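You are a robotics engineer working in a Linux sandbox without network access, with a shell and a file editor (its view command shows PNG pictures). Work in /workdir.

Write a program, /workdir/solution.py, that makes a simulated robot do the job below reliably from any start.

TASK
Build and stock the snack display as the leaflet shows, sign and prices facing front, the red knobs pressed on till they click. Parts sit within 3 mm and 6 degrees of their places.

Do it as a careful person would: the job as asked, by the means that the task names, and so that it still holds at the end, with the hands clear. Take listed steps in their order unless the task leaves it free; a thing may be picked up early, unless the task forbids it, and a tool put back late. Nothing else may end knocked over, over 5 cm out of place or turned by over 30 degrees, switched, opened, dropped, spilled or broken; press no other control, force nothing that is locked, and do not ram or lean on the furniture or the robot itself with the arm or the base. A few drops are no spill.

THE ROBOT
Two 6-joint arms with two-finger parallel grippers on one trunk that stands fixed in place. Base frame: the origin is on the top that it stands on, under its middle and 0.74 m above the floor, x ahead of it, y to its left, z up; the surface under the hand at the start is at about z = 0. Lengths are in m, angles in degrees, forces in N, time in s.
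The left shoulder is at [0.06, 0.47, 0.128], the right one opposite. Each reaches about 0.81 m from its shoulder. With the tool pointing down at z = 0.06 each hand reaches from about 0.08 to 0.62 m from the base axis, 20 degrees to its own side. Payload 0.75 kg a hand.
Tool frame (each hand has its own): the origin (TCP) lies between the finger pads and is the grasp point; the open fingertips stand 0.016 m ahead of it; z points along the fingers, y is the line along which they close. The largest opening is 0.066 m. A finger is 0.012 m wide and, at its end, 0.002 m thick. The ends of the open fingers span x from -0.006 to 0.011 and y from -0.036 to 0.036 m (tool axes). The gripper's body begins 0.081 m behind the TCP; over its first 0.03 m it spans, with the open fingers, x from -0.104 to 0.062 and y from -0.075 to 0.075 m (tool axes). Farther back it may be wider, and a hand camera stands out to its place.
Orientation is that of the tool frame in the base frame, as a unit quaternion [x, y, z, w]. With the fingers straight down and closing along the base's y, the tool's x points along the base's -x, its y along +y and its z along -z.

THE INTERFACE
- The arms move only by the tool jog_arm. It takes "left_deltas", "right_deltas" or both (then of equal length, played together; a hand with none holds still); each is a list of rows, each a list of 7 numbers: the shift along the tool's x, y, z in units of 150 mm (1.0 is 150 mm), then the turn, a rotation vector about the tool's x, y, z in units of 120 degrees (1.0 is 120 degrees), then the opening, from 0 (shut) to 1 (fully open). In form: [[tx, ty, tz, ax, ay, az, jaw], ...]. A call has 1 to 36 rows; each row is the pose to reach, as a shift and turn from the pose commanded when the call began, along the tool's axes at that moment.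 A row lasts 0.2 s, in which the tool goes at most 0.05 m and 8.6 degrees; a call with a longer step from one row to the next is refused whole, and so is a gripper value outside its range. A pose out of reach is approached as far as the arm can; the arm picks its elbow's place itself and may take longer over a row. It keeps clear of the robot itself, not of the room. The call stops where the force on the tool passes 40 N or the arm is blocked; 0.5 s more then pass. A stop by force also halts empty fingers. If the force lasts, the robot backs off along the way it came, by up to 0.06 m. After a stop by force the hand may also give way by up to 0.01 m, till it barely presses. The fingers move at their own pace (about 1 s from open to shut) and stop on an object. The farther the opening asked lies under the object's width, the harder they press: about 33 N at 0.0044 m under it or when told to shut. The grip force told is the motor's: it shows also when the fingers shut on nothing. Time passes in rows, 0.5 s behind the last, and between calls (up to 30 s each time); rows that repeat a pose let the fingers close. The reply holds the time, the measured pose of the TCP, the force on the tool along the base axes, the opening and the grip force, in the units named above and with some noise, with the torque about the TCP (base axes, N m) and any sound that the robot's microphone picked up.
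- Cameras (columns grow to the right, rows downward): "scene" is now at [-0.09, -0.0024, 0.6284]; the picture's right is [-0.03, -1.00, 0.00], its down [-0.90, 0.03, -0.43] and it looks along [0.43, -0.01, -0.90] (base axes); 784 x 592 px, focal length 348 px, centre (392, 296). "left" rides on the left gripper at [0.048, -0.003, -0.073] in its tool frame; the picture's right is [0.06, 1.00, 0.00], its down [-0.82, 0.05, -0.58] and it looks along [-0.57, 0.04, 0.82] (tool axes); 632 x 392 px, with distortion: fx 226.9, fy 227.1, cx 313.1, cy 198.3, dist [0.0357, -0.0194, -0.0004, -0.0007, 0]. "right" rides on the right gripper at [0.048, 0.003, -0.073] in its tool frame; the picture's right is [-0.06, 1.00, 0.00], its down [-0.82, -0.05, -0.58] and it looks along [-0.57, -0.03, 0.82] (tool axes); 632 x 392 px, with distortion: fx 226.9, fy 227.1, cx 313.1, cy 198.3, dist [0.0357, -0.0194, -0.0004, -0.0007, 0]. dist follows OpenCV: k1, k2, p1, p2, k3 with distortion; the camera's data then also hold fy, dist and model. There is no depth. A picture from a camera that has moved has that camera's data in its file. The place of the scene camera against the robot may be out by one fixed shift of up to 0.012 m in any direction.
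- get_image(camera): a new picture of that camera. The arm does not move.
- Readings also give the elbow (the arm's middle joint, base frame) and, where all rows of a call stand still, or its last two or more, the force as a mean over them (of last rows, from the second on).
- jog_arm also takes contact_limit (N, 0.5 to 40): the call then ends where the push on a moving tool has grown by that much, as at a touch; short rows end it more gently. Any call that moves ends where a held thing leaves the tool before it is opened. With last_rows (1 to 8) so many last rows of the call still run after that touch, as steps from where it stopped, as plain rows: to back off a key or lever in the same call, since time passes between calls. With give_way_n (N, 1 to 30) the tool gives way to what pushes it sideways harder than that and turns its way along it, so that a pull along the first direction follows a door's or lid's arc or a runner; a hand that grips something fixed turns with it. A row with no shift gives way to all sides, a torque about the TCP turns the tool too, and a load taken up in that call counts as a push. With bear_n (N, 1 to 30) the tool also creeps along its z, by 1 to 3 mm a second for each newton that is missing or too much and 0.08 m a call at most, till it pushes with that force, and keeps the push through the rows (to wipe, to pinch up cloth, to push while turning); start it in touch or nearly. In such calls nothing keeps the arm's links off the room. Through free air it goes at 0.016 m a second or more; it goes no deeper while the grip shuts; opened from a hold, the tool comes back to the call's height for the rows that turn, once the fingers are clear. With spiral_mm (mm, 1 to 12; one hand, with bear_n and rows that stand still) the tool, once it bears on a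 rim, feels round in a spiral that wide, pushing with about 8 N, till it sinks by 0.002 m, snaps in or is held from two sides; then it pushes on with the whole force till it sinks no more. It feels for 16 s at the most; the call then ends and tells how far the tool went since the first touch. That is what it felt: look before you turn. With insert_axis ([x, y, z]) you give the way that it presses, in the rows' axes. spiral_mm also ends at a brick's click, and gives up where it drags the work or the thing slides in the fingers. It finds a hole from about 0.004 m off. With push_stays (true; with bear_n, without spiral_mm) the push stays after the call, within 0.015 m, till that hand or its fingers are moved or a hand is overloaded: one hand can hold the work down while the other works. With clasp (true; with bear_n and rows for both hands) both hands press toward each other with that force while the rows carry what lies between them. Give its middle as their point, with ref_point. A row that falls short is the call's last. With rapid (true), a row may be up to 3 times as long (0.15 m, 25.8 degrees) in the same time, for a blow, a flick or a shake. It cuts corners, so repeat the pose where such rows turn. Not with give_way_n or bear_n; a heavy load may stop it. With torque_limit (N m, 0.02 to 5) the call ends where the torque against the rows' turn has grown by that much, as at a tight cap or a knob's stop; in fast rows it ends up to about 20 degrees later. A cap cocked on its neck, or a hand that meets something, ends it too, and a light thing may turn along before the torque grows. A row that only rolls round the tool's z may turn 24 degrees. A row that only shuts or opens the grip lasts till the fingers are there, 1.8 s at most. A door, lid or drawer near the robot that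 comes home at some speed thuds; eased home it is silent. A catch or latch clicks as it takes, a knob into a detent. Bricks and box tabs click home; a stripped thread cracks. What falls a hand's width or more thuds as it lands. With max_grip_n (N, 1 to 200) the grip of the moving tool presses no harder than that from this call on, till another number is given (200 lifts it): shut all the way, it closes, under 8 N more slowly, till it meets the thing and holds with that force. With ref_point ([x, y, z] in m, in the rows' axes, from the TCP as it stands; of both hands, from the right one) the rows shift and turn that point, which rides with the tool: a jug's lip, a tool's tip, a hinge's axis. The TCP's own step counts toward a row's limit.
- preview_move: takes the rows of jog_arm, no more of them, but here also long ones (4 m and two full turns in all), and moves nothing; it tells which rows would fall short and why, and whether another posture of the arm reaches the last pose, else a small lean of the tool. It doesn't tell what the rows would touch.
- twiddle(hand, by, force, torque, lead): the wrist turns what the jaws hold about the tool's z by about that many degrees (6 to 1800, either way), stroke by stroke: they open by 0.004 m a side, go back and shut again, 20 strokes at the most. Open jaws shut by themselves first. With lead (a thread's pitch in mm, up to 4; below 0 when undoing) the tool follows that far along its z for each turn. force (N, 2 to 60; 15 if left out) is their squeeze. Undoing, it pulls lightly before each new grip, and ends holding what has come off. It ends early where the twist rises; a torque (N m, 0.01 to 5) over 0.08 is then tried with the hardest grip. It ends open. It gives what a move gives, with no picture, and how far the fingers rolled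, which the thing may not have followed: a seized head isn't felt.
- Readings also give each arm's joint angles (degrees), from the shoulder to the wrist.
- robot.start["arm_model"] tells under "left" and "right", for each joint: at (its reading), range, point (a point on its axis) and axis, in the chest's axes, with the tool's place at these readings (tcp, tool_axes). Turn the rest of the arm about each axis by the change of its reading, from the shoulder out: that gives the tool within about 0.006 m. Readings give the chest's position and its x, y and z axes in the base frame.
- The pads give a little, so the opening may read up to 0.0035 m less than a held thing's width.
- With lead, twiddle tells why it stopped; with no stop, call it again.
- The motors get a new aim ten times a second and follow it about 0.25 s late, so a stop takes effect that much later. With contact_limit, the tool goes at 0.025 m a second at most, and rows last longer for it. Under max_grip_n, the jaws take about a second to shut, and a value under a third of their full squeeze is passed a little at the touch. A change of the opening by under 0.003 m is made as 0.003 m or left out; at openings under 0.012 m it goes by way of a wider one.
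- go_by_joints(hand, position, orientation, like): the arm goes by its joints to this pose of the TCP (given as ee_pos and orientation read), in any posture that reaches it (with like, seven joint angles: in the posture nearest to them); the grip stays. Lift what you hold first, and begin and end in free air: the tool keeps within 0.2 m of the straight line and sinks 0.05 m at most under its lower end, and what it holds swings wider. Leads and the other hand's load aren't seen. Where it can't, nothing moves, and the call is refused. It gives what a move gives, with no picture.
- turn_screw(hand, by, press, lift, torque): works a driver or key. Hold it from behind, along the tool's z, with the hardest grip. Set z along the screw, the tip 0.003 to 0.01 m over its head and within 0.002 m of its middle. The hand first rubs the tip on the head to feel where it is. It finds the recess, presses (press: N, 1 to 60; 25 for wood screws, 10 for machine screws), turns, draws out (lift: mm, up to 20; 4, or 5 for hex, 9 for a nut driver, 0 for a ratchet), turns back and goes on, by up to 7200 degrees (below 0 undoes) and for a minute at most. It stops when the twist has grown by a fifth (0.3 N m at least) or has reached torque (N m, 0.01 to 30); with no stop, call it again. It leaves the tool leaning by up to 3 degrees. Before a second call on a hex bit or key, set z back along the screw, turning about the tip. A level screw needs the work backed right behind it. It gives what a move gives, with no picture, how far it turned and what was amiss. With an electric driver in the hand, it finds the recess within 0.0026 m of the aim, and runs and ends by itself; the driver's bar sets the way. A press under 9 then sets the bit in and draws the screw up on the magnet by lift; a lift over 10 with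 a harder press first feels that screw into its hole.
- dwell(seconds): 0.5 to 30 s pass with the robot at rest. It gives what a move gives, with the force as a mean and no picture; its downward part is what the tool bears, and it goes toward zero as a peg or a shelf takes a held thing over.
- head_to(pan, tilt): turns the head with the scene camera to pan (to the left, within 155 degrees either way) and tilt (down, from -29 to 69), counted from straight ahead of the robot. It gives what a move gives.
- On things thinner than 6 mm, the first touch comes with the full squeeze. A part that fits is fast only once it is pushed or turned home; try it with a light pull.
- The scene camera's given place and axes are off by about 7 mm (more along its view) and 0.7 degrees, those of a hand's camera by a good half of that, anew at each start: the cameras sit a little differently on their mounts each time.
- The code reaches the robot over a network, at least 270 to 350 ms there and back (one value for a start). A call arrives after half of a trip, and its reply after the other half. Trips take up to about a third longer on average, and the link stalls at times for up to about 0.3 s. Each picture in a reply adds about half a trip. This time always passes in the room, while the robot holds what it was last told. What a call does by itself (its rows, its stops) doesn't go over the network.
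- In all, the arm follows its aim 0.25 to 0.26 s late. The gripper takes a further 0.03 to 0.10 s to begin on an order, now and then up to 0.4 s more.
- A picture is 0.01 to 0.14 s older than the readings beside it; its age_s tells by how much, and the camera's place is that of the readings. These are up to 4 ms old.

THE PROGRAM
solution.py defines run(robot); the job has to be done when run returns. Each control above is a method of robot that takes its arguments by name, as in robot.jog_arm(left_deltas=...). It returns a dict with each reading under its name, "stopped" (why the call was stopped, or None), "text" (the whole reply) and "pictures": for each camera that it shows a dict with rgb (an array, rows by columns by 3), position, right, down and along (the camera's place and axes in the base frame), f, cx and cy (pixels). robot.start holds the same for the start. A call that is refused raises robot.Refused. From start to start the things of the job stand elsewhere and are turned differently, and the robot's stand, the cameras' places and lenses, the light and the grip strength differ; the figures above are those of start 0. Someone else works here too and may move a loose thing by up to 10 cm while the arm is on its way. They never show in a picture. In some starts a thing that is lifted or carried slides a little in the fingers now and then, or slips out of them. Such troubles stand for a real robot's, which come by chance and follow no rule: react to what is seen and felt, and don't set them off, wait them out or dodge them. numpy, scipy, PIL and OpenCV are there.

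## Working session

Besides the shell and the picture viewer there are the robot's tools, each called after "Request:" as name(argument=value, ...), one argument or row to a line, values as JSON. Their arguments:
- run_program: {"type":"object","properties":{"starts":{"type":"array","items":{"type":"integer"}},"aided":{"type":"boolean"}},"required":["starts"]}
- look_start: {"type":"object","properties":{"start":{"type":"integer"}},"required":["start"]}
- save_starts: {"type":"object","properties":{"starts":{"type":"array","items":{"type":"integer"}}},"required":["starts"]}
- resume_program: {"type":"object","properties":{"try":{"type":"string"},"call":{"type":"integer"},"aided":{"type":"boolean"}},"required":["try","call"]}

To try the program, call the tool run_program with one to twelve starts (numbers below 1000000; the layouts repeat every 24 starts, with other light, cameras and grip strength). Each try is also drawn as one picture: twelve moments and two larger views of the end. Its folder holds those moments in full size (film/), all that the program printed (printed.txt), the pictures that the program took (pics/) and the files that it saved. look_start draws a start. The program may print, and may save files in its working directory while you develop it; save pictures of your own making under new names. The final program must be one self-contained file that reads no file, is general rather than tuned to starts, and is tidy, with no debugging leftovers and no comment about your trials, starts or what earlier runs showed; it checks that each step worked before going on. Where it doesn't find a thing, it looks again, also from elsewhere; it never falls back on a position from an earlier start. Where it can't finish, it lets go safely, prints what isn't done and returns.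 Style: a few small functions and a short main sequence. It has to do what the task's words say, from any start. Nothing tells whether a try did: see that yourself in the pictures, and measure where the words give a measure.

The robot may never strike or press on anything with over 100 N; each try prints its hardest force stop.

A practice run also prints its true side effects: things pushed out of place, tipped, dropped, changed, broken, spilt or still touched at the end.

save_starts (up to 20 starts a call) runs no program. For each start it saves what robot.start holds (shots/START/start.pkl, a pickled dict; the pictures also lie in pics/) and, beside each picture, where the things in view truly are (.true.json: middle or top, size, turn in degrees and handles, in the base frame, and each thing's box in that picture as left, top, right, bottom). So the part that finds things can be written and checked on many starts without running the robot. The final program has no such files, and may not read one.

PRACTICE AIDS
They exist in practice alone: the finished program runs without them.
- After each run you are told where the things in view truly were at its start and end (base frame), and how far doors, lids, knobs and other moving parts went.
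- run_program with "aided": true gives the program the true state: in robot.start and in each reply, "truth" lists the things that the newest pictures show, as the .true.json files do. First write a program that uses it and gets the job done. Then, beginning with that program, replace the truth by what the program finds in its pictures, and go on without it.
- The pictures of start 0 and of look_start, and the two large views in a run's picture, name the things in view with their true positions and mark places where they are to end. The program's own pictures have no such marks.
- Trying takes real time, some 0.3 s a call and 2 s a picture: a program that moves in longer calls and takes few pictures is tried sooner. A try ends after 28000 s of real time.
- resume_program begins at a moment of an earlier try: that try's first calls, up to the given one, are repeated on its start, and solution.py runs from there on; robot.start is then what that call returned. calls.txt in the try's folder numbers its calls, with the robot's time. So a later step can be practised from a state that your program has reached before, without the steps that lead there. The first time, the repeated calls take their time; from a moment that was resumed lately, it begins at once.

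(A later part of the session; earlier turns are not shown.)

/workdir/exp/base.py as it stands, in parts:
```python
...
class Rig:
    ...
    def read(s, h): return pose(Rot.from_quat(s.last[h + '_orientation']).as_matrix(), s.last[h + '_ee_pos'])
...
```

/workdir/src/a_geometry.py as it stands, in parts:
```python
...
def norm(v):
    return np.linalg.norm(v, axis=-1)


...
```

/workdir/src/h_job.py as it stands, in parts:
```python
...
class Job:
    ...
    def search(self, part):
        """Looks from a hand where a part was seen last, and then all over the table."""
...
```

```bash
cd /workdir; cat src/g_arm.py
```

```text
# ---------------------------------------------------------------- moving an arm

GENTLE = 6


class Arm:
    """Drives one arm by its joint readings. Each joint trails its aim by some slack, so the aims lead by as much."""

    SLACK = np.array([0.15, 0.9, 0.5, 0.3, 0.33, 0.15]) * DEG

    def __init__(self, robot, world, side):
        self.robot, self.world, self.side, self.tool = robot, world, side, world.tools[side]
        self.aim, self.jaw, self.reply = self.tool.q.copy(), 1.0, robot.start
        self.load, self.grip, self.least, self.clicked = None, None, 0.0, False

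    def jog(self, aims, **options):
        """Plays the aims as rows; returns why the arm stopped short, if it did."""
        while len(aims):
            steps = step_of(inv(forward(self.side, self.aim)) @ forward(self.side, aims[:36]))
            count = np.argmax(np.r_[norm(steps[:, 3:]) > 160 * DEG, True])
            rows = np.c_[steps[:, :3] / 0.15, steps[:, 3:] / (120 * DEG), np.full(len(steps), self.jaw)][:count]
            self.reply = reply = self.robot.jog_arm(**{f'{self.side}_deltas': rows.tolist()}, **options)
            self.tool.move_to(joints_in(reply, self.side))
            self.world.widths[self.side] = reply[f'{self.side}_width']
            self.clicked |= 'snap' in str(reply.get('heard'))
            reason = reply['stopped'] or next((key for key in reply if 'out of reach' in key), None)
            self.aim, aims = self.tool.q.copy() if reason else aims[count - 1], aims[count:]
            self.feel_load()
            if reason:
                return reason
        return None

    def rows_through(self, aims, pace):
        """Spreads the way through the aims over rows that are short enough."""
        rows = []
        for a, b in zip([self.aim] + aims, aims):
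            shares = np.linspace(0, 1, 40)
            T = forward(self.side, a + np.outer(shares, b - a))
            steps = step_of(inv(T[:-1]) @ T[1:])
            walked = np.r_[0, np.cumsum(np.maximum(norm(steps[:, :3]) / 0.046, norm(steps[:, 3:]) / (8 * DEG)) + 1e-9)] / pace
            rows += list(a + np.outer(np.interp(np.linspace(0, walked[-1], 2 + int(walked[-1]))[1:], walked, shares), b - a))
        return np.array(rows)

    def follow(self, path, pace=1.0, ease=True, free=True, **options):
        """Takes the joints through the readings in path, and leaves them at ease or ready to go on the same way."""
        path = np.vstack([self.tool.q, *path])
        if not np.isfinite(path).all():
            raise Trouble(f'the {self.side} arm cannot reach that far')
        ways = (np.diff(path, axis=0) / (0.08 * DEG)).clip(-1, 1)
        aims = list(path + np.vstack([ways[:1], ways]) * self.SLACK)
        reason = self.jog(self.rows_through(aims + [aims[-1], path[-1]] * ease, pace), **options)
        if free and not reason:
            self.aim = self.aim + 0.85 * abs(ways[-1]) * (self.tool.q - path[-1])
        return reason

    def must_follow(self, path, pace=1.0, ease=True):
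        reason = self.follow(path, pace, ease)
        if reason:
            raise Trouble(f'the {self.side} arm was {reason}')

    def line(self, T, step=12 * MM, start=None):
        """The readings along the straight line to a true pose of the tool."""
        here = self.tool.pose() if start is None else start
        way = step_of(inv(here) @ T)
        count = 1 + int(max(norm(way[:3]) / step, norm(way[3:]) / (4 * DEG)))
        return [self.tool.reading_for(here @ motion(way * k / count)) for k in range(1, count + 1)]

    def approach(self, T, way, within, ease=True):
        """Comes in to a pose along a way, and does so anew while it misses sideways; every move scatters a little."""
        for tries in range(4):
            start = shift(*-way * (1 if tries == 0 else 8 * MM / norm(way))) @ T
            self.must_follow(self.line(start) + self.line(T, start=start), ease=ease)
            miss = self.tool.pose()[:3, 3] - T[:3, 3]
            if norm(np.cross(miss, unit(way))) < within * (1 + 0.2 * tries) and abs(miss @ unit(way)) < 2 * MM:
                return

    def step(self, T, free):
        """One short move that leaves the joints ready to go on the same way."""
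        return self.follow([self.tool.reading_for(T)], 0.5, ease=False, free=free)

    def press(self, force, rows=6):
        """Bears straight down for a moment."""
        axis = -forward(self.side, self.aim)[:3, :3].T @ forward(self.side, self.tool.q)[:3, :3] @ self.tool.pose()[Z, :3]
        start, aim = self.tool.q, self.aim
        self.jog(np.array([aim] * rows), bear_n=force, insert_axis=axis.tolist())
        self.aim = aim + self.tool.q - start

    def travel(self, T, floor=0.075):
        """Backs out of where it is, and goes round everything till it stands clear on the way in to a pose."""
        route, goal = Route(self.world, self.side, self.world.widths[self.side], self.load, floor), self.tool.reading_for(T)
        if not np.isfinite(goal).all():
            raise Trouble(f'the {self.side} arm cannot reach that far')
        offsets = [self.tool.offsets(q) for q in (self.tool.q, goal)]
        out, back = (route.way_out(q + offset, np.eye(3)[Z] if self.load else -forward(self.side, q + offset)[:3, Z])
                     for q, offset in zip((self.tool.q, goal), offsets))
        self.must_follow([q - self.tool.offsets(q) for q in out[1:] + route.between(out[-1], back[-1])])

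    def park(self, floor=0.075):
        T = shift(0.25, 0.45 * SIDES[self.side], 0.28) @ spin(Y, np.pi)
        if abs(inverse(self.side, T) - self.tool.q).max() > 10 * DEG:
            self.travel(T, floor)

    def rise(self):
        """Lifts the hand over the tallest part, before anything is known of the table."""
        q = self.tool.q.copy()
        while forward(self.side, q)[Z, 3] < 0.28:
            q[1] -= DEG
        self.must_follow([q])

    def fingers(self, width, **options):
        """Moves the fingers alone, and returns their opening."""
        self.jaw = width / OPENING
        self.jog(np.array([self.aim] * 2), **options)
        return self.world.widths[self.side]

    def take(self, part, move):
        """Shuts the fingers on a part, which rides on the hand from now on; the pads centre and square it."""
        self.grip = grip = move.grip
        width = self.fingers(0, max_grip_n=GENTLE if part.kind == 'bag' else 200)
        if not max(0.85 * grip.width - 2.5 * MM, 0.3 * MM) < width < grip.width + 3 * MM:
            part.doubted = True
            raise Trouble(f'the fingers shut on {width / MM:.0f} mm, which is not the {part}')
        part.turn(move.pick_turn)
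        part.attach(self.tool)
        part.loosen(np.diag(np.square([0.5 * MM, 4 * MM, 0.5 * MM, 3 * DEG, 1 * DEG, 4 * DEG])), self.tool.pose())
        A = adjoint(grip.pose)
        part.pin(self.tool, inv(grip.pose), A @ np.diag(np.square([9 * MM, 0.5 * MM, 9 * MM, 0.7 * DEG, 9 * DEG, 0.7 * DEG])) @ A.T)
        self.load, self.least, self.clicked = part, 0.5 * width, False

    def feel_load(self):
        if self.load and self.world.widths[self.side] < self.least:
            part, self.load = self.load, None
            part.attach(None)
            part.known, part.doubted = False, True
            raise Trouble(f'the {part} has slipped out of the fingers')

    def release(self, play):
        self.load = None
        self.fingers(opening_for(self.grip.width, play), max_grip_n=200)
        self.aim = self.aim.clip(self.tool.q - 1.2 * self.SLACK, self.tool.q + 1.2 * self.SLACK)

    def settle(self):
        """After a mishap: makes sure of the load, or else opens the fingers."""
        if self.jaw == 0:
            with contextlib.suppress(Trouble):
                self.jog(np.array([self.aim] * 8))
            if not self.load:
                self.release(PICK_PLAY)

    def let_down(self):
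        """The last resort: lowers the load till it stands on something, lets go, and draws back."""
        if self.load:
            drop = carry(self.load.pose(), self.load.shape.corners)[:, Z].min()
            self.follow(self.line(shift(z=-drop) @ self.tool.pose()), 0.5, ease=False, free=False, contact_limit=15)
            self.release(PICK_PLAY)
            self.back_off()

    def back_off(self):
        self.must_follow(self.line(self.tool.pose() @ shift(z=-self.grip.back)))


def joints_in(reply, side):
    return inverse(side, pose(Rotation.from_quat(reply[f'{side}_orientation']), reply[f'{side}_ee_pos']))
```

```bash
cd /workdir; cat src/h_job.py
```

```text
# ---------------------------------------------------------------- the job

class Seat:
    """Where a part goes in. Its mouth lies amid one or two points (mm) of the parts that bear it; it sinks by depth from there."""

    def __init__(self, name, kind, bearers, depth, colour=None):
        self.name, self.kind, self.bearers, self.depth, self.colour = name, kind, bearers, depth * MM, colour
        self.part = None

    def points(self):
        return np.array([carry(seat.part.pose(), np.array([point]) * MM)[0] for seat, point in self.bearers])

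    def mouth(self, world):
        points, T = self.points(), world.plinth.pose()
        along = T[:3, :3].T @ (points[-1] - points[0])
        T[:3, 3] = points.mean(0)
        return T @ spin(Z, np.arctan2(along[Y], along[X] + 1e-9))

    def ready(self):
        return not self.part and all(seat.part for seat, _ in self.bearers)

    def takes(self, part):
        return part.kind == self.kind and self.colour in (None, part.colour) and not part.seated

    def home(self, world):
        return self.mouth(world) @ shift(z=-self.depth)


def leaflet_steps(world):
    """The seats, in the order of the leaflet."""
    plinth, hands = Seat('plinth', 'plinth', [], 0), {'left': -1, 'right': 1}
    plinth.part = world.plinth
    masts = [Seat(f'{name} mast', 'mast', [(plinth, (s * MAST_X, MAST_Y, PLATE))], SOCKET) for name, s in hands.items()]
    header = Seat('header', 'header', [(mast, (0, 0, 208)) for mast in masts], 65.5)
    knobs = [Seat(f'{name} knob', 'knob', [(mast, (0, 0, 208))], 10) for name, mast in zip(hands, masts)]
    risers = [Seat(f'{name} riser', 'riser', [(plinth, (s * PEG_X, REAR_ROW, 36))], 14) for name, s in hands.items()]
    shelves = {'lower': Seat('lower shelf', 'shelf', [(plinth, (s * PEG_X, FRONT_ROW, 36)) for s in (-1, 1)], 14),
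               'upper': Seat('upper shelf', 'shelf', [(riser, (0, 0, 54)) for riser in risers], 14)}
    bags = [Seat(f'{row} {colour} bag', 'bag', [(shelves[row], (COLUMNS[colour] + s * 26, 0, 24)) for s in (-1, 1)], 16, colour)
            for row in ('upper', 'lower') for colour in ('green', 'pink', 'blue')]
    tags = [Seat(f'{colour} tag', 'tag', [(plinth, (x, TAG_ROW, PLATE))], 12, colour) for colour, x in COLUMNS.items()]
    return masts + [header] + knobs + risers + list(shelves.values()) + bags + tags


DOWN, AWKWARD = -np.eye(3)[Z], 8
SLIP = np.diag(np.square([4 * MM, 0.5 * MM, 4 * MM, 1.5 * DEG, 6 * DEG, 1.5 * DEG]))
LOOKOUTS = np.array([(x, y, 0.02) for x in (0.1, 0.3, 0.52) for y in (-0.38, -0.13, 0.13, 0.38)])


def choose(world, seat):
    """The part for a seat, and its next move."""
    moves, trouble = [], Trouble(f'no {seat.kind} is to be seen')
    for part in filter(seat.takes, world.known()):
        try:
            moves.append((part, plan_move(world, part, seat.home(world), seat.depth + 8 * MM)))
        except Trouble as error:
            trouble = error
    if not moves:
        raise trouble
    return min(moves, key=lambda entry: entry[1].cost)


def foresee(world, seats):
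    """Builds in thought. Returns a part that the display would be in the way of by its turn, with a move that prevents it."""
    future, seats = copy.deepcopy((world, seats))
    for seat in seats:
        waiting = list(filter(seat.takes, future.known()))
        if not (waiting and seat.ready()):
            continue
        part, cost = waiting[0], np.inf
        with contextlib.suppress(Trouble):
            part, move = choose(future, seat)
            cost = move.cost
        if cost > AWKWARD:
            with contextlib.suppress(Trouble):
                real = world.parts[future.parts.index(part)]
                early = plan_move(world, real, seat.home(future), seat.depth + 8 * MM, Room.of(future, [part]))
                if early.cost < min(cost - 2, FAR_FETCHED):
                    return real, early
        part.local, part.seated, seat.part = seat.home(future), True, part
    return None


def sits(part, home):
    """A seat holds a part from all sides, so what tells most is whether it has gone down."""
    off, tilt = carry(inv(home), part.middle()[None])[0] - part.shape.middle, step_of(inv(home) @ part.pose())[3:]
    return -8 * MM < off[Z] < 4 * MM and norm(off[:2]) < 5 * MM and norm(tilt[:2 + bool(part.shape.turns)]) < 8 * DEG


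class Insertion:
    """Rolls a held part into its seat; where it stands on the rim, lifts it and tries again a little aside, or from another side."""

    def __init__(self, job, arm, seat, turn):
        self.job, self.world, self.arm, self.part, self.seat, self.turn = job, job.world, arm, arm.load, seat, turn
        self.supports = list(dict.fromkeys([self.world.plinth] + [bearer.part for bearer, _ in seat.bearers]))
        self.aside = np.eye(4)
        self.ways = best_entries(self.world, arm.side, self.part, arm.grip.width, self.place)
        self.way = self.ways[0]

    def place(self, T):
        """The pose of the hand that holds the part at T over the mouth."""
        return self.seat.mouth(self.world) @ self.aside @ T @ self.turn @ inv(self.part.local)

    def where(self):
        return step_of(inv(self.seat.mouth(self.world) @ self.aside) @ self.part.pose() @ inv(self.turn))

    def look(self):
        verdicts = self.job.look(self.arm, self.part, *self.supports)
        if {verdicts.get(support) for support in self.supports} - {None} == {False} and self.where()[Z] > 0:
            before = self.seat.points()
            self.job.glance()
            if norm(self.seat.points() - before).max() > 8 * MM:
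                raise Trouble(f'the place for the {self.part} is not where it was')

    def come_over(self):
        """Stops nearby, where the load and the fingers hide least of the seat."""
        arm, world, T = self.arm, self.world, self.place(shift(z=10 * MM) @ self.way[0])
        route, best = Route(world, arm.side, arm.grip.width, self.part, 0), (-1, T)
        for offset in [np.zeros(3)] + [np.r_[at, z] * MM for z in (5, 35) for radius in (22, 45) for at in disc(radius, corners=8)]:
            poses = shift(*np.outer([1, 0.6, 0.3], offset).T) @ T
            if within_limits(readings(world, arm.side, poses)).all() and np.all(route.gaps(inverse(arm.side, poses)) > [15 * MM, 10 * MM, 6 * MM]):
                sight = np.sqrt(world.sight(arm.side, poses[0], self.supports, self.seat.points())).sum() / (1 + 4 * norm(offset))
                best = max(best, (sight, poses[0]), key=lambda option: option[0])
        arm.travel(best[1])
        self.look()

    def line_up(self, extra=0.0):
        """Comes down to the mouth the way the entry goes on, which takes up the joints' slack."""
        arm, lift = self.arm, shift(z=max(0, 6 * MM + extra - self.where()[Z])) @ self.arm.tool.pose()
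        first, second = (self.place(shift(z=extra) @ T) for T in self.way[:2])
        arm.must_follow(arm.line(lift, 5 * MM) + arm.line(first, start=lift) + [arm.tool.reading_for(second)], 0.6, ease=False)
        if not extra:
            self.look()
        return norm(self.where()[:3] - self.way[1, :3, 3]) < 2.2 * MM

    def roll_in(self):
        for k, station in enumerate(self.way[2:], 2):
            if self.arm.step(self.place(station), free=k == 2) or self.where()[Z] > max(station[Z, 3] + 5 * MM, -1.5 * MM):
                return False
        self.look()
        return self.where()[Z] < -3 * MM and norm(self.where()[3:5]) < (2 if self.part.kind in ('header', 'shelf') else 7) * DEG

    def sink(self):
        self.aside = np.eye(4)
        self.arm.follow(self.arm.line(self.place(shift(z=-self.seat.depth - MM))), 0.7, ease=False, free=False, contact_limit=25)
        return self.where()[Z] < -0.55 * self.seat.depth - 0.4 * max(0, self.seat.depth - 20 * MM)

    def click(self):
        """Presses harder and harder till the click is heard, and eases off."""
        for force in (14, 20, 26, 32):
            if not self.arm.clicked:
                self.arm.press(force)
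        self.arm.press(1, 20)
        if not self.arm.clicked:
            self.look()
        return self.arm.clicked or self.where()[Z] < -9 * MM

    def run(self):
        self.come_over()
        for attempt in range(8):
            if attempt % 2 == 0:
                self.way = self.ways[attempt // 2 % len(self.ways)]
                self.line_up(8 * MM)
            self.aside = shift(*RANDOM.normal(0, 0.25 * MM * min(attempt, 5), 3) * [1, 1, 0.6])
            any(self.line_up() for _ in range(3))
            hooked = self.roll_in()
            if (hooked or self.arm.clicked) and self.click() if self.part.kind == 'knob' else hooked and self.sink():
                return
        raise Trouble(f'the {self.part} does not go in')


class Job:
    def __init__(self, robot):
        self.robot, start = robot, robot.start
        self.world = World({side: joints_in(start, side) for side in SIDES}, start['pictures'])
        self.arms = {side: Arm(robot, self.world, side) for side in SIDES}
        self.seats, self.upset = leaflet_steps(self.world), False
        for side in SIDES:
            self.world.align_camera(self.world.picture(side, start['pictures'][side]))

    def snap(self, camera):
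        return self.world.picture(camera, self.robot.get_image(camera=camera)['pictures'][camera])

    def look(self, arm, *subjects):
        """Takes a picture from a hand, and tells which of the subjects are where they are thought to be."""
        for part in subjects:
            if part is arm.load:
                part.loosen(SLIP / 64, arm.tool.pose())
            else:
                part.loosen(doubt(0.3, 0.15, 0.15, 0.2) if part.parent else doubt(0.3, 0, 0, 0.2), shift(*part.middle()))
        picture = self.snap(arm.side)
        verdicts = self.world.track(picture, subjects)
        for slip in (1, 4):
            if verdicts.get(arm.load) is False:
                arm.load.loosen(slip * SLIP, arm.tool.pose())
                verdicts[arm.load] = self.world.confirm(picture, arm.load)
        return verdicts

    def check(self, arm, part):
        if self.look(arm, part).get(part) is False:
            part.doubted = True
            raise Trouble(f'the {part} is not where it was')

    def glance(self):
        """Checks the loose parts with the scene camera, and finds those that have moved."""
        world, picture = self.world, self.snap('scene')
        for part in world.loose():
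            part.loosen(doubt(0.5, 0, 0, 0.3), shift(*part.middle()))
        verdicts = world.track(picture, world.loose())
        for part in world.parts:
            if not part.parent and not verdicts.get(part) and (part in verdicts or not part.known):
                detect(world, picture, part)
            if part is world.plinth and not world.leaflet:
                world.leaflet = find_leaflet(world, picture)

    def survey(self, floor=0.075):
        for arm in self.arms.values():
            arm.park(floor)
        self.glance()

    def views(self, target, count, toward=None):
        """Takes a hand to views of a point, one after the other; the nearer hand goes first."""
        for side in sorted(SIDES, key=lambda side: norm(shoulder(side) - target)):
            for T in viewpoints(self.world, side, target, count, toward):
                arm = self.use(side)
                arm.travel(T)
                yield arm

    def search(self, part):
        """Looks from a hand where a part was seen last, and then all over the table."""
        last = part.middle() * [1, 1, 0.2]
        for target in [last, last] + sorted(LOOKOUTS, key=lambda lookout: norm(lookout - last)):
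            for arm in itertools.islice(self.views(target, 1), 1):
                picture = self.snap(arm.side)
                if (self.world.track(picture, [part]).get(part) or detect(self.world, picture, part)) and norm(part.middle() - arm.tool.pose()[:3, 3]) < 0.33:
                    part.doubted = False
                    return
        part.known = part.doubted = False
        raise Trouble(f'the {part} is not to be found')

    def read_print(self, part):
        views = self.views(part.middle(), 2, part.pose()[:3, Y])
        while part.print_votes < 1 and (arm := next(views, None)):
            self.check(arm, part)
        if part.print_votes < 0.3:
            raise Trouble(f'the print on the {part} is not to be seen')

    def begin(self):
        """Finds all parts, and looks at the plinth from several sides, which tells how the arms' readings are off."""
        for arm in self.arms.values():
            arm.rise()
        self.robot.head_to(pan=0, tilt=58)
        self.survey(0.22)
        if not self.world.plinth.known:
            raise Trouble('the plinth is not to be seen')
        for arm in self.views(self.world.plinth.middle(), 3):
            self.check(arm, self.world.plinth)
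        self.find_all()

    def find_all(self):
        for part in self.world.parts:
            if not part.parent and (part.doubted or not (part.known or self.upset)):
                with contextlib.suppress(Trouble):
                    self.search(part)

    def use(self, side):
        """Gets the other arm out of the way of this one."""
        self.arms['left' if side == 'right' else 'right'].park()
        return self.arms[side]

    def pick(self, arm, part, move):
        def grasp(back=0.0):
            return part.pose() @ move.pick_turn @ move.grip.pose @ shift(z=-back)

        facing = part.pose()[:3, Y]
        part.tried[arm.side, move.grip] += 1
        arm.fingers(opening_for(move.grip.width, PICK_PLAY))
        arm.travel(grasp(move.grip.back))
        self.check(arm, part)
        if facing @ part.pose()[:3, Y] < 0.9 and part.shape.turns:
            raise Trouble(f'the {part} is turned another way')
        if norm(arm.tool.pose()[:3, 3] - grasp(move.grip.back)[:3, 3]) > 25 * MM:
            arm.must_follow(arm.line(grasp(move.grip.back)))
            self.check(arm, part)
        arm.approach(grasp(), grasp()[:3, Z] * move.grip.back, 1.8 * MM)
        arm.take(part, move)
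        arm.must_follow(arm.line(shift(z=LIFT * (2.2 if part.pose()[Z, 3] > 0.14 else 1)) @ arm.tool.pose()))
        self.look(arm, part)

    def set_down(self, arm, move):
        """Leaves the load at a spot on the table."""
        def over(height):
            return shift(z=height) @ move.spot @ move.put_turn @ inv(part.local)

        part = arm.load
        arm.travel(over(LIFT))
        self.look(arm, part)
        arm.approach(over(3 * MM), DOWN * 15 * MM, 4 * MM, ease=False)
        arm.step(over(-2 * MM), free=False)
        arm.release(PICK_PLAY)
        part.turn(inv(move.put_turn))
        part.attach(None)
        part.loosen(doubt(1.5, 1.5, 3, 2))
        T = part.pose()
        part.pin(None, shift(*T[:2, 3]) @ spin(Z, np.arctan2(T[Y, X], T[X, X])), doubt(50, 0.2, 0.15, 50))
        arm.back_off()
        self.check(arm, part)

    def shift_part(self, part, move):
        arm = self.use(move.side)
        self.pick(arm, part, move)
        self.set_down(arm, move)
        part.tried[arm.side, move.grip] -= 1

    def leave(self, arm, seat):
        """Lets go of a part in its seat, and checks that it sits there; a knob's click is proof of that."""
        world, part = self.world, arm.load
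        arm.release(widest_play(world, arm.side, part, arm.grip))
        part.reset(world.plinth, inv(world.plinth.pose()) @ seat.home(world), doubt(0.4, 0.4, 0.3, 0.5))
        part.seated, seat.part = True, part
        arm.back_off()
        if not (arm.clicked and part.kind == 'knob'):
            self.verify(arm, seat)

    def verify(self, arm, seat):
        """Looks at a seat, from up to three sides; a part that does not sit there counts as loose again."""
        world, part, verdicts = self.world, seat.part, []
        for arm in itertools.chain([arm], itertools.islice(self.views(part.middle(), 2), 2)):
            part.loosen(doubt(1, 6, 2, 2))
            verdicts.append(self.look(arm, part, world.plinth).get(part))
            if verdicts[-1] and sits(part, seat.home(world)):
                break
        else:
            if set(verdicts) != {None}:
                part.attach(None)
                part.seated, part.doubted, seat.part = False, not verdicts[-1], None
                raise Trouble(f'the {part} does not sit in its place')
        part.reset(world.plinth, inv(world.plinth.pose()) @ seat.home(world), doubt(0.4, 0.4, 0.3, 0.5))

    def prepare(self):
        """Moves those parts beforehand that the display would be in the way of."""
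        for part in self.world.loose():
            if part.kind in PRINTS:
                self.read_print(part)
        for _ in range(8):
            if not (early := foresee(self.world, self.seats)):
                return
            self.shift_part(*early)
            self.glance()

    def install(self, seat):
        """Brings a part to a seat, setting it down to grip it anew as often as that takes."""
        if seat.part:
            return
        self.glance()
        if not any(map(seat.takes, self.world.known())):
            self.search(next(filter(seat.takes, self.world.parts)))
        for _ in range(5):
            if seat.kind in PRINTS:
                self.read_print(next(filter(seat.takes, self.world.known())))
            part, move = choose(self.world, seat)
            if move.spot is None:
                arm = self.use(move.side)
                self.pick(arm, part, move)
                Insertion(self, arm, seat, move.put_turn).run()
                self.leave(arm, seat)
                return
            self.shift_part(part, move)
        raise Trouble(f'the {seat.kind} does not get nearer to its place')

    def recover(self):
        """Empties the hands, and finds out anew where everything is."""
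        for arm in self.arms.values():
            arm.settle()
        self.glance()
        self.survey()
        for arm in self.arms.values():
            if arm.load:
                self.set_down(arm, plan_rest(self.world, arm.load, arm.side, arm.grip))
        self.find_all()

    def persist(self, step, *arguments, tries=4):
        """Tries a step till it works, and tells whether it did."""
        for _ in range(tries):
            try:
                if self.upset:
                    self.recover()
                    self.upset = False
                step(*arguments)
                return True
            except (Trouble, self.robot.Refused, ValueError, ArithmeticError) as trouble:
                print(f'Trouble: {trouble}')
                self.upset = True
        return False

    def build(self):
        for seat in self.seats:
            if not self.persist(self.install, seat, tries=8):
                return

    def finish(self):
        """Leaves the hands empty and clear, and tells what is not done."""
        if not self.persist(self.survey):
            for arm in self.arms.values():
                with contextlib.suppress(Trouble, self.robot.Refused):
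                    arm.let_down()
        missing = [seat.name for seat in self.seats if not seat.part]
        print('Not in place: ' + ', '.join(missing) if missing else 'The display is built and stocked.')


def run(robot):
    job = Job(robot)
    if job.persist(job.begin):
        job.persist(job.prepare)
        job.build()
    job.finish()
```

```bash
cd /workdir; cat dev/log.py; cat exp/ed.py; cat exp/st.py; ls runs | tail -30; ls exp
```

```text
# ---- development only
import gzip, os, pickle, sys, time, traceback, functools
np.set_printoptions(suppress=True, linewidth=200, precision=2)
DEV = dict(calls=0, t=0.0, shots=0, job=None)


class Pick(pickle.Pickler):
    def persistent_id(self, o):
        if isinstance(o, type) and globals().get(o.__name__) is o and o.__module__ == Job.__module__: return ('cls', o.__name__)
        if o is DEV.get('robot'): return ('robot', 0)
        if isinstance(o, Shape): return next((('shape', k) for k, s in SHAPES.items() if s is o), None)
        if isinstance(o, Fit): return ('none', 0)


class Unpick(pickle.Unpickler):
    def persistent_load(self, p):
        return {'cls': lambda: globals()[p[1]], 'robot': lambda: DEV.get('robot'), 'shape': lambda: SHAPES[p[1]], 'none': lambda: None}[p[0]]()


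class Counted:
    def __init__(self, robot): self.__dict__.update(robot=robot, start=robot.start, Refused=robot.Refused)

    def __getattr__(self, name):
        def call(**k):
            r = getattr(self.robot, name)(**k); DEV['calls'] += 1; DEV['t'] = r.get('time', DEV['t'])
            if name == 'get_image': DEV['raw'] = r['pictures'][k['camera']]
            if name not in ('get_image', 'preview_move'):
                with open('replies.txt', 'a') as f: f.write('#%d %s %s %s\n' % (DEV['calls'], name, {a: (len(b) if 'deltas' in a else b) for a, b in k.items()}, {a: b for a, b in r.items() if a not in ('text', 'pictures', 'truth')}))
                extra = {a: b for a, b in r.items() if b and a not in ('text', 'pictures', 'truth', 'time') and not a.startswith(('left_', 'right_', 'chest', 'head', 'left joints', 'right joints'))}
                if extra: say('   reply', str(extra)[:150])
            return r
        return call


def say(*a):
    with open('log.txt', 'a') as f: print('%4d %6.1f' % (DEV['calls'], DEV['t']), *a, file=f)


def six(T): x = step_of(T); return np.r_[x[:3] / MM, x[3:] / DEG].round(1)


def gripname(m):
    G = m.grip.pose; p = (G @ shift(x=2 * MM))[:3, 3] / MM
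    return '%s w%d@%d,%d lean%d cost%.1f%s' % (m.side, m.grip.width / MM + .5, round(p[0]), round(p[2]), round(np.arctan2(G[2, 0], -G[2, 2]) / DEG), m.cost, '' if m.spot is None else ' to %s' % m.spot[:2, 3])


def wrap(cls, name, before=None, after=None):
    if not hasattr(cls, name): return
    f = getattr(cls, name)

    @functools.wraps(f)
    def g(*a, **k):
        if before: before(*a, **k)
        try: r = f(*a, **k)
        except Trouble as t:
            if not getattr(t, 'said', 0): t.said = 1; say('TROUBLE in', name, ':', t)
            raise
        if after: after(r, *a, **k)
        return r
    setattr(cls, name, g)


def tracked(verdicts, w, p, subjects=()):
    DEV['shots'] += 1; k = 2 if p.camera.parent else 1
    im = cv2.resize(np.clip(p.rgb[:, :, ::-1], 0, 255).astype('u1'), None, fx=k, fy=k, interpolation=cv2.INTER_CUBIC)
    for a in w.known():
        for u in Outline(p, a.shape, inv(p.camera.pose()) @ a.pose(), w.screens(p, a)).pixels:
            cv2.circle(im, tuple(np.round((u + .5) * k - .5).astype(int)), 0, {True: (255, 255, 0) if a.colour != 'white' else (255, 0, 0), False: (0, 0, 255), None: (255, 0, 255)}[verdicts.get(a)], -1)
    cv2.imwrite('o%04d.jpg' % DEV['calls'], im)
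    fits = DEV.pop('fits', {})
    say('   look', *['%s:%s' % (str(a).replace(' ', '_'), 'unseen' if a not in verdicts else '%s(e%.2f p%.2f s%.0f n%d d%.1f/%.1f)' % (('ok' if verdicts[a] else 'NO') + 'W' * fits[a].wide, fits[a].edges, fits[a].paint, fits[a].surprise, fits[a].count, norm(fits[a].step[:3]) / MM, norm(fits[a].step[3:]) / DEG)) for a in w.parts if (a in subjects and p.camera.parent) or (verdicts.get(a) is False and (a.parent or not p.camera.parent))])


def before_track(w, p, subjects=()):
    if os.path.exists('/workdir/dev/KEEP'):
        with gzip.open('w%04d.pkl' % DEV['calls'], 'wb', 1) as f: Pick(f).dump((w, {k: v for k, v in DEV.get('raw', {}).items() if k != 'rgb'}, p.camera, list(subjects)))


def keep_state(job, seat):
    say('=====', seat.name)
    with gzip.open('state%04d.pkl' % DEV['calls'], 'wb', 1) as f: Pick(f).dump(job)


wrap(World, 'track', before_track, tracked)
wrap(World, 'fit', None, lambda r, w, p, a, *wide: (not wide or r.edges > DEV['fits'][a].edges + .1) and (setattr(r, 'wide', bool(wide)), DEV.setdefault('fits', {}).__setitem__(a, r)))
wrap(World, 'print_vote', None, lambda r, w, p, a: r and say('   vote', a, round(r, 2)))
wrap(Job, 'install', keep_state)
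def things(j): say('   missing:', *[str(p) for p in j.world.parts if not p.known], '| loose:', *['%s%s' % (str(p).replace(' ', '_'), (p.middle() / MM).round().astype(int).tolist()) for p in j.world.loose()])
def probed(i, *h): say('   probed', six(motion(i.where())).tolist(), 'F', i.arm.reply[i.arm.side + '_contact_force'], *h)
def fwrap(name, after):
    f = globals()[name]
    def g(*a, **k):
        r = f(*a, **k); after(r, *a, **k); return r
    globals()[name] = g
wrap(Job, 'begin', None, lambda r, j: (things(j), [say('   faults', s, (a.tool.offsets(a.tool.q) / DEG).round(1)) for s, a in j.arms.items()]))
wrap(Job, 'recover', lambda j: say('recover'))
wrap(Job, 'search', lambda j, p: say('search', p))
wrap(Job, 'glance', lambda j: say('glance'))
fwrap('detect', lambda r, w, p, a, *_: DEV['calls'] > 7 and say('   detect', a, r, (a.middle() / MM).round(), 'up', a.pose()[2, :3].round(1)))
fwrap('sits', lambda r, p, home: say('   sits', six(inv(home) @ p.pose()), r))
wrap(Job, 'pick', lambda j, a, p, m: say('pick', p, (p.middle() / MM).round(), gripname(m)), lambda r, j, a, p, m: say('   in hand', six(m.grip.pose @ p.local)))
wrap(Job, 'prepare', lambda j: (keep_state(j, Seat('prepare', '', [], 0)), say('   leaflet', j.world.leaflet and (on_table(j.world.cameras['scene'].view, j.world.leaflet[0])[:, :2].ravel().round(3).tolist(), round(j.world.leaflet[1] / DEG)))))
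wrap(Insertion, 'come_over', None, lambda r, i: probed(i, 'came over'))
wrap(Job, 'set_down', lambda *a: say('set down'))
wrap(Job, 'leave', lambda j, a, s: say('leave; in hand', six(a.grip.pose @ a.load.local)))
wrap(Insertion, 'run', lambda i: (DEV.update(ins=i), say('insert', six(i.way[1]))))
wrap(Insertion, 'line_up', None, lambda r, i, *_: probed(i, 'lined up', r))
wrap(Insertion, 'roll_in', lambda i: DEV.update(roll=[]), lambda r, i: (say('   roll', *DEV.pop('roll')), probed(i, 'rolled', r)))
wrap(Arm, 'step', None, lambda r, a, *_, **k: 'roll' in DEV and DEV['roll'].append(str(six(motion(DEV['ins'].where()))[:3].tolist()).replace(' ', '')))
wrap(Insertion, 'sink', None, lambda r, i: probed(i, 'sunk', r))
wrap(Arm, 'press', None, lambda r, a, f, *_: probed(DEV['ins'], 'pressed', f))
wrap(Arm, 'fingers', lambda a, *_, **k: DEV.update(T0=a.tool.pose()), lambda r, a, w, **k: say('   grip %.1f -> %.1f' % (w / MM, r / MM), a.reply[a.side + '_finger_force'], 'tool moved', ((a.tool.pose() - DEV['T0'])[:3, 3] / MM).round(1)))
wrap(Arm, 'approach', lambda *a, **k: DEV.update(c0=DEV['calls']), lambda r, a, T, *w, **k: say('   approached', six(inv(T) @ a.tool.pose()), 'in', DEV['calls'] - DEV['c0']))
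for n in ('travel', 'must_follow'): wrap(Arm, n)
final_run = run


def run(robot):
    DEV['robot'] = robot = Counted(robot); t0 = time.process_time()
    for f in ('log.txt', 'replies.txt'): open(f, 'w')
    try:
        resume = open('/workdir/dev/RESUME').read().split() if os.path.exists('/workdir/dev/RESUME') else None
        if resume:
            DEV['calls'] = int(resume[1]); job = Unpick(gzip.open('/workdir/runs/%s/state%04d.pkl' % (resume[0], DEV['calls']), 'rb')).load()
            job.build(); job.finish()
        else: final_run(robot)
    except Trouble as t: print('TROUBLE', t)
    except Exception: say(traceback.format_exc()); print(traceback.format_exc()[-300:])
    say('end; cpu %.0f' % (time.process_time() - t0))
def sub(f, a, b, n=1):
    f='/workdir/'+f; s=open(f).read(); assert s.count(a)>=1, (f,a[:70]); assert n==0 or s.count(a)==n, (f,a[:70],s.count(a)); open(f,'w').write(s.replace(a,b))
A,B,C,V,W,F,G,H=['src/'+n+'.py' for n in 'a_geometry b_parts c_belief d_vision e_world f_plan g_arm h_job'.split()]
exec(open('/workdir/exp/lib.py').read())
exec(open('/workdir/dev/log.py').read().split('class Counted')[0])
def state(d,n): return Unpick(gzip.open((d if d.startswith('/') else '/workdir/runs/'+d)+'/state%04d.pkl'%n,'rb')).load()
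def six(T): x = step_of(T); return np.r_[x[:3] / MM, x[3:] / DEG].round(1)
def why(w,part,place,rise=LIFT,play=PICK_PLAY,n=6):
    room=Room.of(w,[part]); out=[]
    for side in SIDES:
        for g in GRIPS[part.kind]:
            T=place@ALIKE[part.kind]@g.pose
            S=np.stack([T,T@shift(z=-g.back),shift(z=rise)@T],1); q=readings(w,side,S)
            over=np.nan_to_num(np.maximum(JOINT_LOW-q,q-JOINT_HIGH-AT_A_PINCH),nan=9).max(1)/DEG
            for k in range(len(T)):
                if over[k].max()<25:
                    a,b=arm_gaps(room,side,inverse(side,S[k]),opening_for(g.width,play)); G=g.pose
                    out.append((max(over[k].max(),3-a.min()/MM,-b.min()/MM*2),side,round(g.width/MM),(G[[0,2],3]/MM).round(),round(np.arctan2(G[2,0],-G[2,2])/DEG),'over',over[k].round(),'palm',(a/MM).round(),'tips',(b/MM).round(1)))
    for o in sorted(out,key=lambda o:o[0])[:n]: print(*o[1:])
def shot(d,n):
    d=d if d.startswith('/') else '/workdir/runs/'+d
    w,data,cam,subj=Unpick(gzip.open(d+'/w%04d.pkl'%n,'rb')).load(); k=sorted(glob.glob(d+'/w*.pkl')).index(d+'/w%04d.pkl'%n)
    F=[f for f in sorted(glob.glob(d+"/pics/*.png"),key=lambda f:int(f.split("/")[-1].split("_")[0])) if "/000_" not in f]
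    return w,Picture(dict(data,rgb=cv2.imread(F[k])[:,:,::-1].copy()),cam),subj
014_start9
015_start0
015_start9
016_start3
016_start7
017_start0
017_start9
018_start0
018_start9
019_start0
019_start2
019_start3
019_start6
019_start7
019_start9
020_start24
020_start25
020_start26
020_start27
020_start28
020_start29
020_start30
020_start31
020_start32
020_start33
020_start34
020_start35
021_start0
021_start1
021_start2
base.py
bun.py
col.pkl
col.py
col2.py
dd.py
det.py
dyn.py
e1.py
e2.py
e3.py
e4.py
e5.py
ed.py
face.py
face2.py
face3.py
face4.py
fing.py
keep.npz
keep.py
keep2.py
keep3.py
lay.py
layouts.pkl
layouts_new.pkl
leaf.py
lg.sh
lib.py
mklay.py
mock.py
pl.pkl
plan.py
rep.py
ro.py
s1.py
s2.py
s3.py
s4.py
sc.py
sc2.py
sc3.py
sc4.py
sheet.py
st.py
sum.py
t1.py
t10.py
t11.py
t12.py
t13.py
t2.py
t3.py
t4.py
t5.py
t6.py
t7.py
t8.py
t9.py
tint.py
trk.py
vis0.py
why.py
z.py
z2.py
```

```bash
cd /workdir; grep -B14 "slipped out" runs/020_start25/log.txt runs/020_start32/log.txt -h | grep -E "pick|in hand|slipped|grip |reply" | cut -c1-170; echo; cat > exp/ih.py <<'E'
import re,glob,sys,collections,numpy as np
np.set_printoptions(suppress=True,precision=1,linewidth=200)
D=collections.defaultdict(list)
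for run in sys.argv[1:]:
  for f in sorted(glob.glob('/workdir/runs/%s_start*/log.txt'%run)):
    for l in open(f):
        m=re.search(r'pick (?:\w+ )?(\w+) \[.*\] \w+ (w\d+)@(-?\d+),(\d+)',l)
        if m: key=(m[1],m[2],abs(int(m[3])),m[4]); first=None
        m=re.search(r'in hand \[(.*)\]',l)
        if m:
            v=np.array(m[1].split(),float)
            if 'leave' in l: D[key].append(np.r_[first,v])
            else: first=v
for k in sorted(D):
    a=np.array(D[k]); ang0=np.linalg.norm(a[:,3:6],axis=1); ang1=np.linalg.norm(a[:,9:12],axis=1)
    print(k,len(a),'turn after pick',np.percentile(ang0,[50,90,100]),'at leave',np.percentile(ang1,[50,90,100]),'shift at leave',np.percentile(np.linalg.norm(a[:,6:9],axis=1),[50,90,100]))
E
python exp/ih.py 019 020; cat exp/dd.py
```

```text
 386  782.4    reply {'stopped': 'stopped in row 8 (left hand): the held thing left the tool; the commanded pose is now the measured one', 'heard': 'thud', 'stopped in ro
 386  782.4 TROUBLE in must_follow : the shelf has slipped out of the fingers
 394  795.8 pick shelf [403. 388.  12.] left w40@2,21 lean20 cost1.2
 395  801.4    grip 54.0 -> 54.0 0.0 tool moved [0.2 0.7 0.2]
 401  813.0    grip 0.0 -> 39.5 32.1 tool moved [ 0.4  0.  -0. ]
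 402  815.1    reply {'stopped': 'stopped in row 6 (left hand): the held thing left the tool; the commanded pose is now the measured one', 'stopped in row 6 (left hand)':
 402  815.1 TROUBLE in must_follow : the shelf has slipped out of the fingers
 448  905.4 pick shelf [404. 386.  12.] left w13@33,27 lean30 cost2.0
 449  909.6    grip 27.0 -> 28.6 0.0 tool moved [0.9 0.1 0.7]
 456  924.4    grip 0.0 -> 11.6 32.3 tool moved [-0.1  0.1 -0. ]
 458  926.5    in hand [-0.1 -0.8 -1.   0.1  0.1  0.5]
 459  933.9    reply {'stopped': 'stopped in row 25 (left hand): the held thing left the tool; the commanded pose is now the measured one', 'heard': 'thud', 'stopped in r
 459  933.9 TROUBLE in must_follow : the shelf has slipped out of the fingers
 291  605.5 pick shelf [256. 308.  12.] left w13@33,28 lean20 cost2.6
 292  610.0    grip 27.0 -> 26.5 0.1 tool moved [-0.2  0.1  0.4]
 299  626.8    grip 0.0 -> 11.8 27.8 tool moved [-0.3  0.2  0.1]
 301  628.9    in hand [ 0.4 -1.7  0.1  0.1 -0.  -0.1]
 302  633.9    reply {'stopped': 'stopped in row 12 (left hand): the held thing left the tool; the commanded pose is now the measured one', 'heard': 'thud', 'stopped in r
 302  633.9 TROUBLE in must_follow : the shelf has slipped out of the fingers
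 496 1012.8    reply {'stopped': 'stopped in row 11 (right hand): the held thing left the tool; the commanded pose is now the measured one', 'stopped in row 11 (right han
 496 1012.8 TROUBLE in must_follow : the blue bag has slipped out of the fingers

('bag', 'w26', 0, '38') 1 turn after pick [0.8 0.8 0.8] at leave [0.7 0.7 0.7] shift at leave [4.3 4.3 4.3]
('bag', 'w26', 2, '38') 1 turn after pick [1. 1. 1.] at leave [2.3 2.3 2.3] shift at leave [2.1 2.1 2.1]
('bag', 'w3', 0, '87') 1 turn after pick [0.9 0.9 0.9] at leave [0.2 0.2 0.2] shift at leave [8.1 8.1 8.1]
('bag', 'w3', 2, '87') 1 turn after pick [1.3 1.3 1.3] at leave [1.4 1.4 1.4] shift at leave [3.7 3.7 3.7]
('bag', 'w3', 4, '87') 4 turn after pick [1.1 1.6 1.6] at leave [ 4.2 29.3 39.5] shift at leave [ 7.3 34.7 45.8]
('bag', 'w3', 5, '86') 1 turn after pick [1.6 1.6 1.6] at leave [2. 2. 2.] shift at leave [2.7 2.7 2.7]
('bag', 'w3', 6, '86') 1 turn after pick [1. 1. 1.] at leave [16.1 16.1 16.1] shift at leave [17.6 17.6 17.6]
('bag', 'w3', 7, '85') 1 turn after pick [1.2 1.2 1.2] at leave [1.3 1.3 1.3] shift at leave [2.8 2.8 2.8]
('bag', 'w52', 0, '49') 3 turn after pick [0.6 1.5 1.8] at leave [3.4 3.5 3.5] shift at leave [1.6 3.1 3.5]
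('bag', 'w52', 0, '50') 2 turn after pick [1.7 2.8 3.1] at leave [1.7 2.8 3.1] shift at leave [1.8 2.1 2.2]
('bag', 'w52', 0, '72') 1 turn after pick [0.3 0.3 0.3] at leave [0.8 0.8 0.8] shift at leave [8. 8. 8.]
('bag', 'w52', 0, '73') 1 turn after pick [0.2 0.2 0.2] at leave [24.3 24.3 24.3] shift at leave [21.5 21.5 21.5]
('bag', 'w52', 0, '74') 4 turn after pick [2.3 4.3 4.7] at leave [1.8 3.7 3.8] shift at leave [ 8.3 10.2 11. ]
('bag', 'w52', 0, '75') 14 turn after pick [0.8 1.4 2. ] at leave [ 1.8  4.9 12.4] shift at leave [ 4.5  8.2 16.4]
('bag', 'w52', 0, '76') 9 turn after pick [1.1 1.6 1.7] at leave [1.6 1.8 2.2] shift at leave [4.5 8.8 9.7]
('header', 'w6', 0, '40') 3 turn after pick [0.6 0.7 0.7] at leave [1.  2.  2.3] shift at leave [2.2 4.  4.5]
('header', 'w6', 35, '40') 12 turn after pick [0.7 1.3 2.2] at leave [0.8 2.9 6.1] shift at leave [ 2.2  4.5 28.3]
('knob', 'w27', 1, '21') 14 turn after pick [0.8 1.1 1.4] at leave [1.2 2.2 2.7] shift at leave [2.5 4.6 8.5]
('knob', 'w27', 2, '20') 1 turn after pick [2. 2. 2.] at leave [5.4 5.4 5.4] shift at leave [0.9 0.9 0.9]
('knob', 'w27', 2, '21') 6 turn after pick [1.8 3.3 4.4] at leave [4.6 5.3 5.4] shift at leave [2. 3. 3.]
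('mast', 'w18', 0, '130') 28 turn after pick [0.5 1.1 3.7] at leave [1.1 2.7 4.9] shift at leave [ 3.   7.1 10.1]
('riser', 'w28', 1, '33') 15 turn after pick [0.9 1.2 1.4] at leave [0.6 1.3 4. ] shift at leave [2.  3.2 3.7]
('riser', 'w28', 2, '32') 1 turn after pick [0.1 0.1 0.1] at leave [0.3 0.3 0.3] shift at leave [1. 1. 1.]
('shelf', 'w13', 33, '27') 6 turn after pick [0.3 0.8 1. ] at leave [1.2 4.7 7.5] shift at leave [1.6 3.9 6. ]
('shelf', 'w13', 33, '28') 9 turn after pick [0.3 0.6 0.9] at leave [0.5 1.6 4.3] shift at leave [1.3 1.9 2.2]
('shelf', 'w40', 0, '21') 3 turn after pick [0.3 0.5 0.5] at leave [0.4 0.5 0.5] shift at leave [1.2 2.2 2.4]
('shelf', 'w40', 2, '21') 1 turn after pick [0.6 0.6 0.6] at leave [0.3 0.3 0.3] shift at leave [0.6 0.6 0.6]
('tag', 'w36', 0, '33') 4 turn after pick [0.3 1.  1.3] at leave [1.2 1.6 1.8] shift at leave [1.3 1.4 1.4]
('tag', 'w36', 0, '38') 5 turn after pick [0.2 0.5 0.5] at leave [1.3 1.7 1.9] shift at leave [2.5 3.4 3.7]
"""python exp/dd.py RUN n kind [index] -> candidates of detect"""
exec(open('/workdir/exp/st.py').read())
import sys,time
d=sys.argv[1]; d=d if '_' in d else '020_start'+d
w,p,sub=shot(d,int(sys.argv[2])); w.track(p,[a for a in w.loose()] if not p.camera.parent else sub)
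parts=[a for a in w.parts if sys.argv[3] in str(a)]; part=parts[int(sys.argv[4])] if len(sys.argv)>4 else next(a for a in parts if not a.known or a.doubted)
print(part,part.known,part.doubted)
if len(sys.argv)>5: part.doubted=True
fits=[]; F0=Fit
class Fit(F0):
    def __init__(s,*a,**k): F0.__init__(s,*a,**k); fits.append(s)
t=time.time(); print(detect(w,p,part),time.time()-t)
im=np.clip(p.rgb[:,:,::-1],0,255).astype('u1').copy()
for k,f in enumerate(fits):
    if f.count:
        T=p.camera.pose()@f.pose; print(k,(carry(T,part.shape.middle[None])[0]/MM).round(),T[2,:3].round(1),'e%.2f p%.2f shown%.2f n%d'%(f.edges,f.paint,f.shown,f.count))
        for u in f.outline.pixels: cv2.circle(im,tuple(u.round().astype(int)),0,(255,0,0),-1)
ev=p.tint(part.colour)-p.tint('table')
cv2.imwrite('/workdir/v/a.jpg',np.hstack([im,cv2.cvtColor(((ev+1)*127).astype('u1'),cv2.COLOR_GRAY2BGR)]))
```

```bash
cd /workdir; cat > exp/vs.py <<'E'
import re,glob,sys,collections,numpy as np
np.set_printoptions(suppress=True,precision=2,linewidth=200)
D=collections.defaultdict(list)
for run in sys.argv[1:]:
  for f in sorted(glob.glob('/workdir/runs/%s_start*/log.txt'%run)):
    L=open(f).read().split('\n'); mode=None
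    for i,l in enumerate(L):
        m=re.search(r'===== (?:.* )?(\w+)$',l)
        if m: kind=m[1]; mode='loose'
        if 'in hand' in l: mode='seat' if 'leave' in l else 'held'
        if 'recover' in l or 'set down' in l: mode='loose'
        for m in re.finditer(r'(\w+):(ok|NO)W?\(e([\d.]+) p([\d.]+)',l):
            if mode and m[1].endswith(kind) and 'glance' not in L[i-1]: D[kind,mode,m[2]].append((float(m[3]),float(m[4])))
for k in sorted(D):
    a=np.array(D[k]); print(k,len(a),'e',np.percentile(a[:,0],[0,5,25,50,90]),'p',np.percentile(a[:,1],[0,5,25,50,90]))
E
python exp/vs.py 019 020 | grep -v prepare
```

```text
('bag', 'held', 'NO') 30 e [0.1  0.12 0.22 0.31 0.41] p [0.04 0.18 0.5  0.64 0.97]
('bag', 'held', 'ok') 237 e [0.42 0.45 0.54 0.62 0.73] p [0.26 0.42 0.63 0.71 0.84]
('bag', 'loose', 'NO') 78 e [0.05 0.13 0.24 0.3  0.41] p [0.   0.09 0.22 0.34 0.72]
('bag', 'loose', 'ok') 143 e [0.42 0.44 0.57 0.63 0.82] p [0.27 0.46 0.63 0.76 0.97]
('bag', 'seat', 'NO') 27 e [0.22 0.24 0.28 0.33 0.5 ] p [0.   0.   0.2  0.37 0.82]
('bag', 'seat', 'ok') 48 e [0.42 0.5  0.58 0.64 0.77] p [0.09 0.28 0.61 0.78 0.99]
('header', 'held', 'NO') 3 e [0.25 0.26 0.3  0.34 0.38] p [0.55 0.56 0.59 0.63 0.69]
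('header', 'held', 'ok') 76 e [0.43 0.48 0.68 0.71 0.78] p [0.15 0.25 0.44 0.69 0.89]
('header', 'loose', 'NO') 6 e [0.02 0.02 0.03 0.08 0.18] p [0.08 0.08 0.11 0.23 0.33]
('header', 'loose', 'ok') 66 e [0.55 0.66 0.73 0.75 0.88] p [0.02 0.23 0.41 0.56 0.86]
('header', 'seat', 'NO') 5 e [0.11 0.14 0.26 0.27 0.38] p [0.   0.   0.   0.   0.64]
('header', 'seat', 'ok') 16 e [0.51 0.53 0.65 0.8  0.83] p [0.25 0.29 0.41 0.54 0.9 ]
('knob', 'held', 'NO') 5 e [0.38 0.38 0.39 0.4  0.41] p [0.32 0.34 0.41 0.43 0.51]
('knob', 'held', 'ok') 106 e [0.42 0.46 0.55 0.58 0.65] p [0.18 0.3  0.45 0.53 0.86]
('knob', 'loose', 'NO') 2 e [0.1  0.12 0.22 0.34 0.53] p [0.21 0.21 0.23 0.25 0.28]
('knob', 'loose', 'ok') 106 e [0.43 0.52 0.61 0.69 0.84] p [0.18 0.3  0.44 0.55 0.82]
('knob', 'seat', 'ok') 6 e [0.57 0.58 0.63 0.69 0.76] p [0.37 0.4  0.48 0.63 0.76]
('mast', 'held', 'NO') 1 e [0.33 0.33 0.33 0.33 0.33] p [0.31 0.31 0.31 0.31 0.31]
('mast', 'held', 'ok') 257 e [0.61 0.71 0.74 0.77 0.84] p [0.03 0.06 0.13 0.25 0.61]
('mast', 'loose', 'ok') 68 e [0.56 0.65 0.72 0.75 0.8 ] p [0.23 0.34 0.7  0.88 1.  ]
('mast', 'seat', 'ok') 29 e [0.58 0.65 0.73 0.81 0.86] p [0.27 0.37 0.58 0.84 1.  ]
('riser', 'held', 'ok') 65 e [0.54 0.64 0.68 0.74 0.83] p [0.06 0.15 0.24 0.32 0.67]
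('riser', 'loose', 'ok') 53 e [0.6  0.63 0.67 0.7  0.78] p [0.46 0.56 0.8  0.95 1.  ]
('riser', 'seat', 'ok') 16 e [0.65 0.69 0.74 0.76 0.8 ] p [0.79 0.83 0.92 0.99 1.  ]
('shelf', 'held', 'NO') 3 e [0.77 0.77 0.79 0.8  0.8 ] p [0.21 0.28 0.58 0.95 0.99]
('shelf', 'held', 'ok') 115 e [0.55 0.6  0.77 0.8  0.84] p [0.   0.   0.23 0.84 0.99]
('shelf', 'loose', 'NO') 1 e [0.11 0.11 0.11 0.11 0.11] p [0. 0. 0. 0. 0.]
('shelf', 'loose', 'ok') 73 e [0.66 0.73 0.8  0.83 0.89] p [0.   0.05 0.71 0.98 1.  ]
('shelf', 'seat', 'ok') 19 e [0.78 0.79 0.82 0.83 0.86] p [0.   0.   0.68 1.   1.  ]
('tag', 'held', 'ok') 51 e [0.66 0.7  0.8  0.84 0.9 ] p [0.45 0.68 0.96 1.   1.  ]
('tag', 'loose', 'ok') 54 e [0.74 0.78 0.86 0.9  0.95] p [0.46 0.48 0.61 0.72 0.92]
('tag', 'seat', 'ok') 9 e [0.68 0.72 0.78 0.84 0.9 ] p [1. 1. 1. 1. 1.]
```

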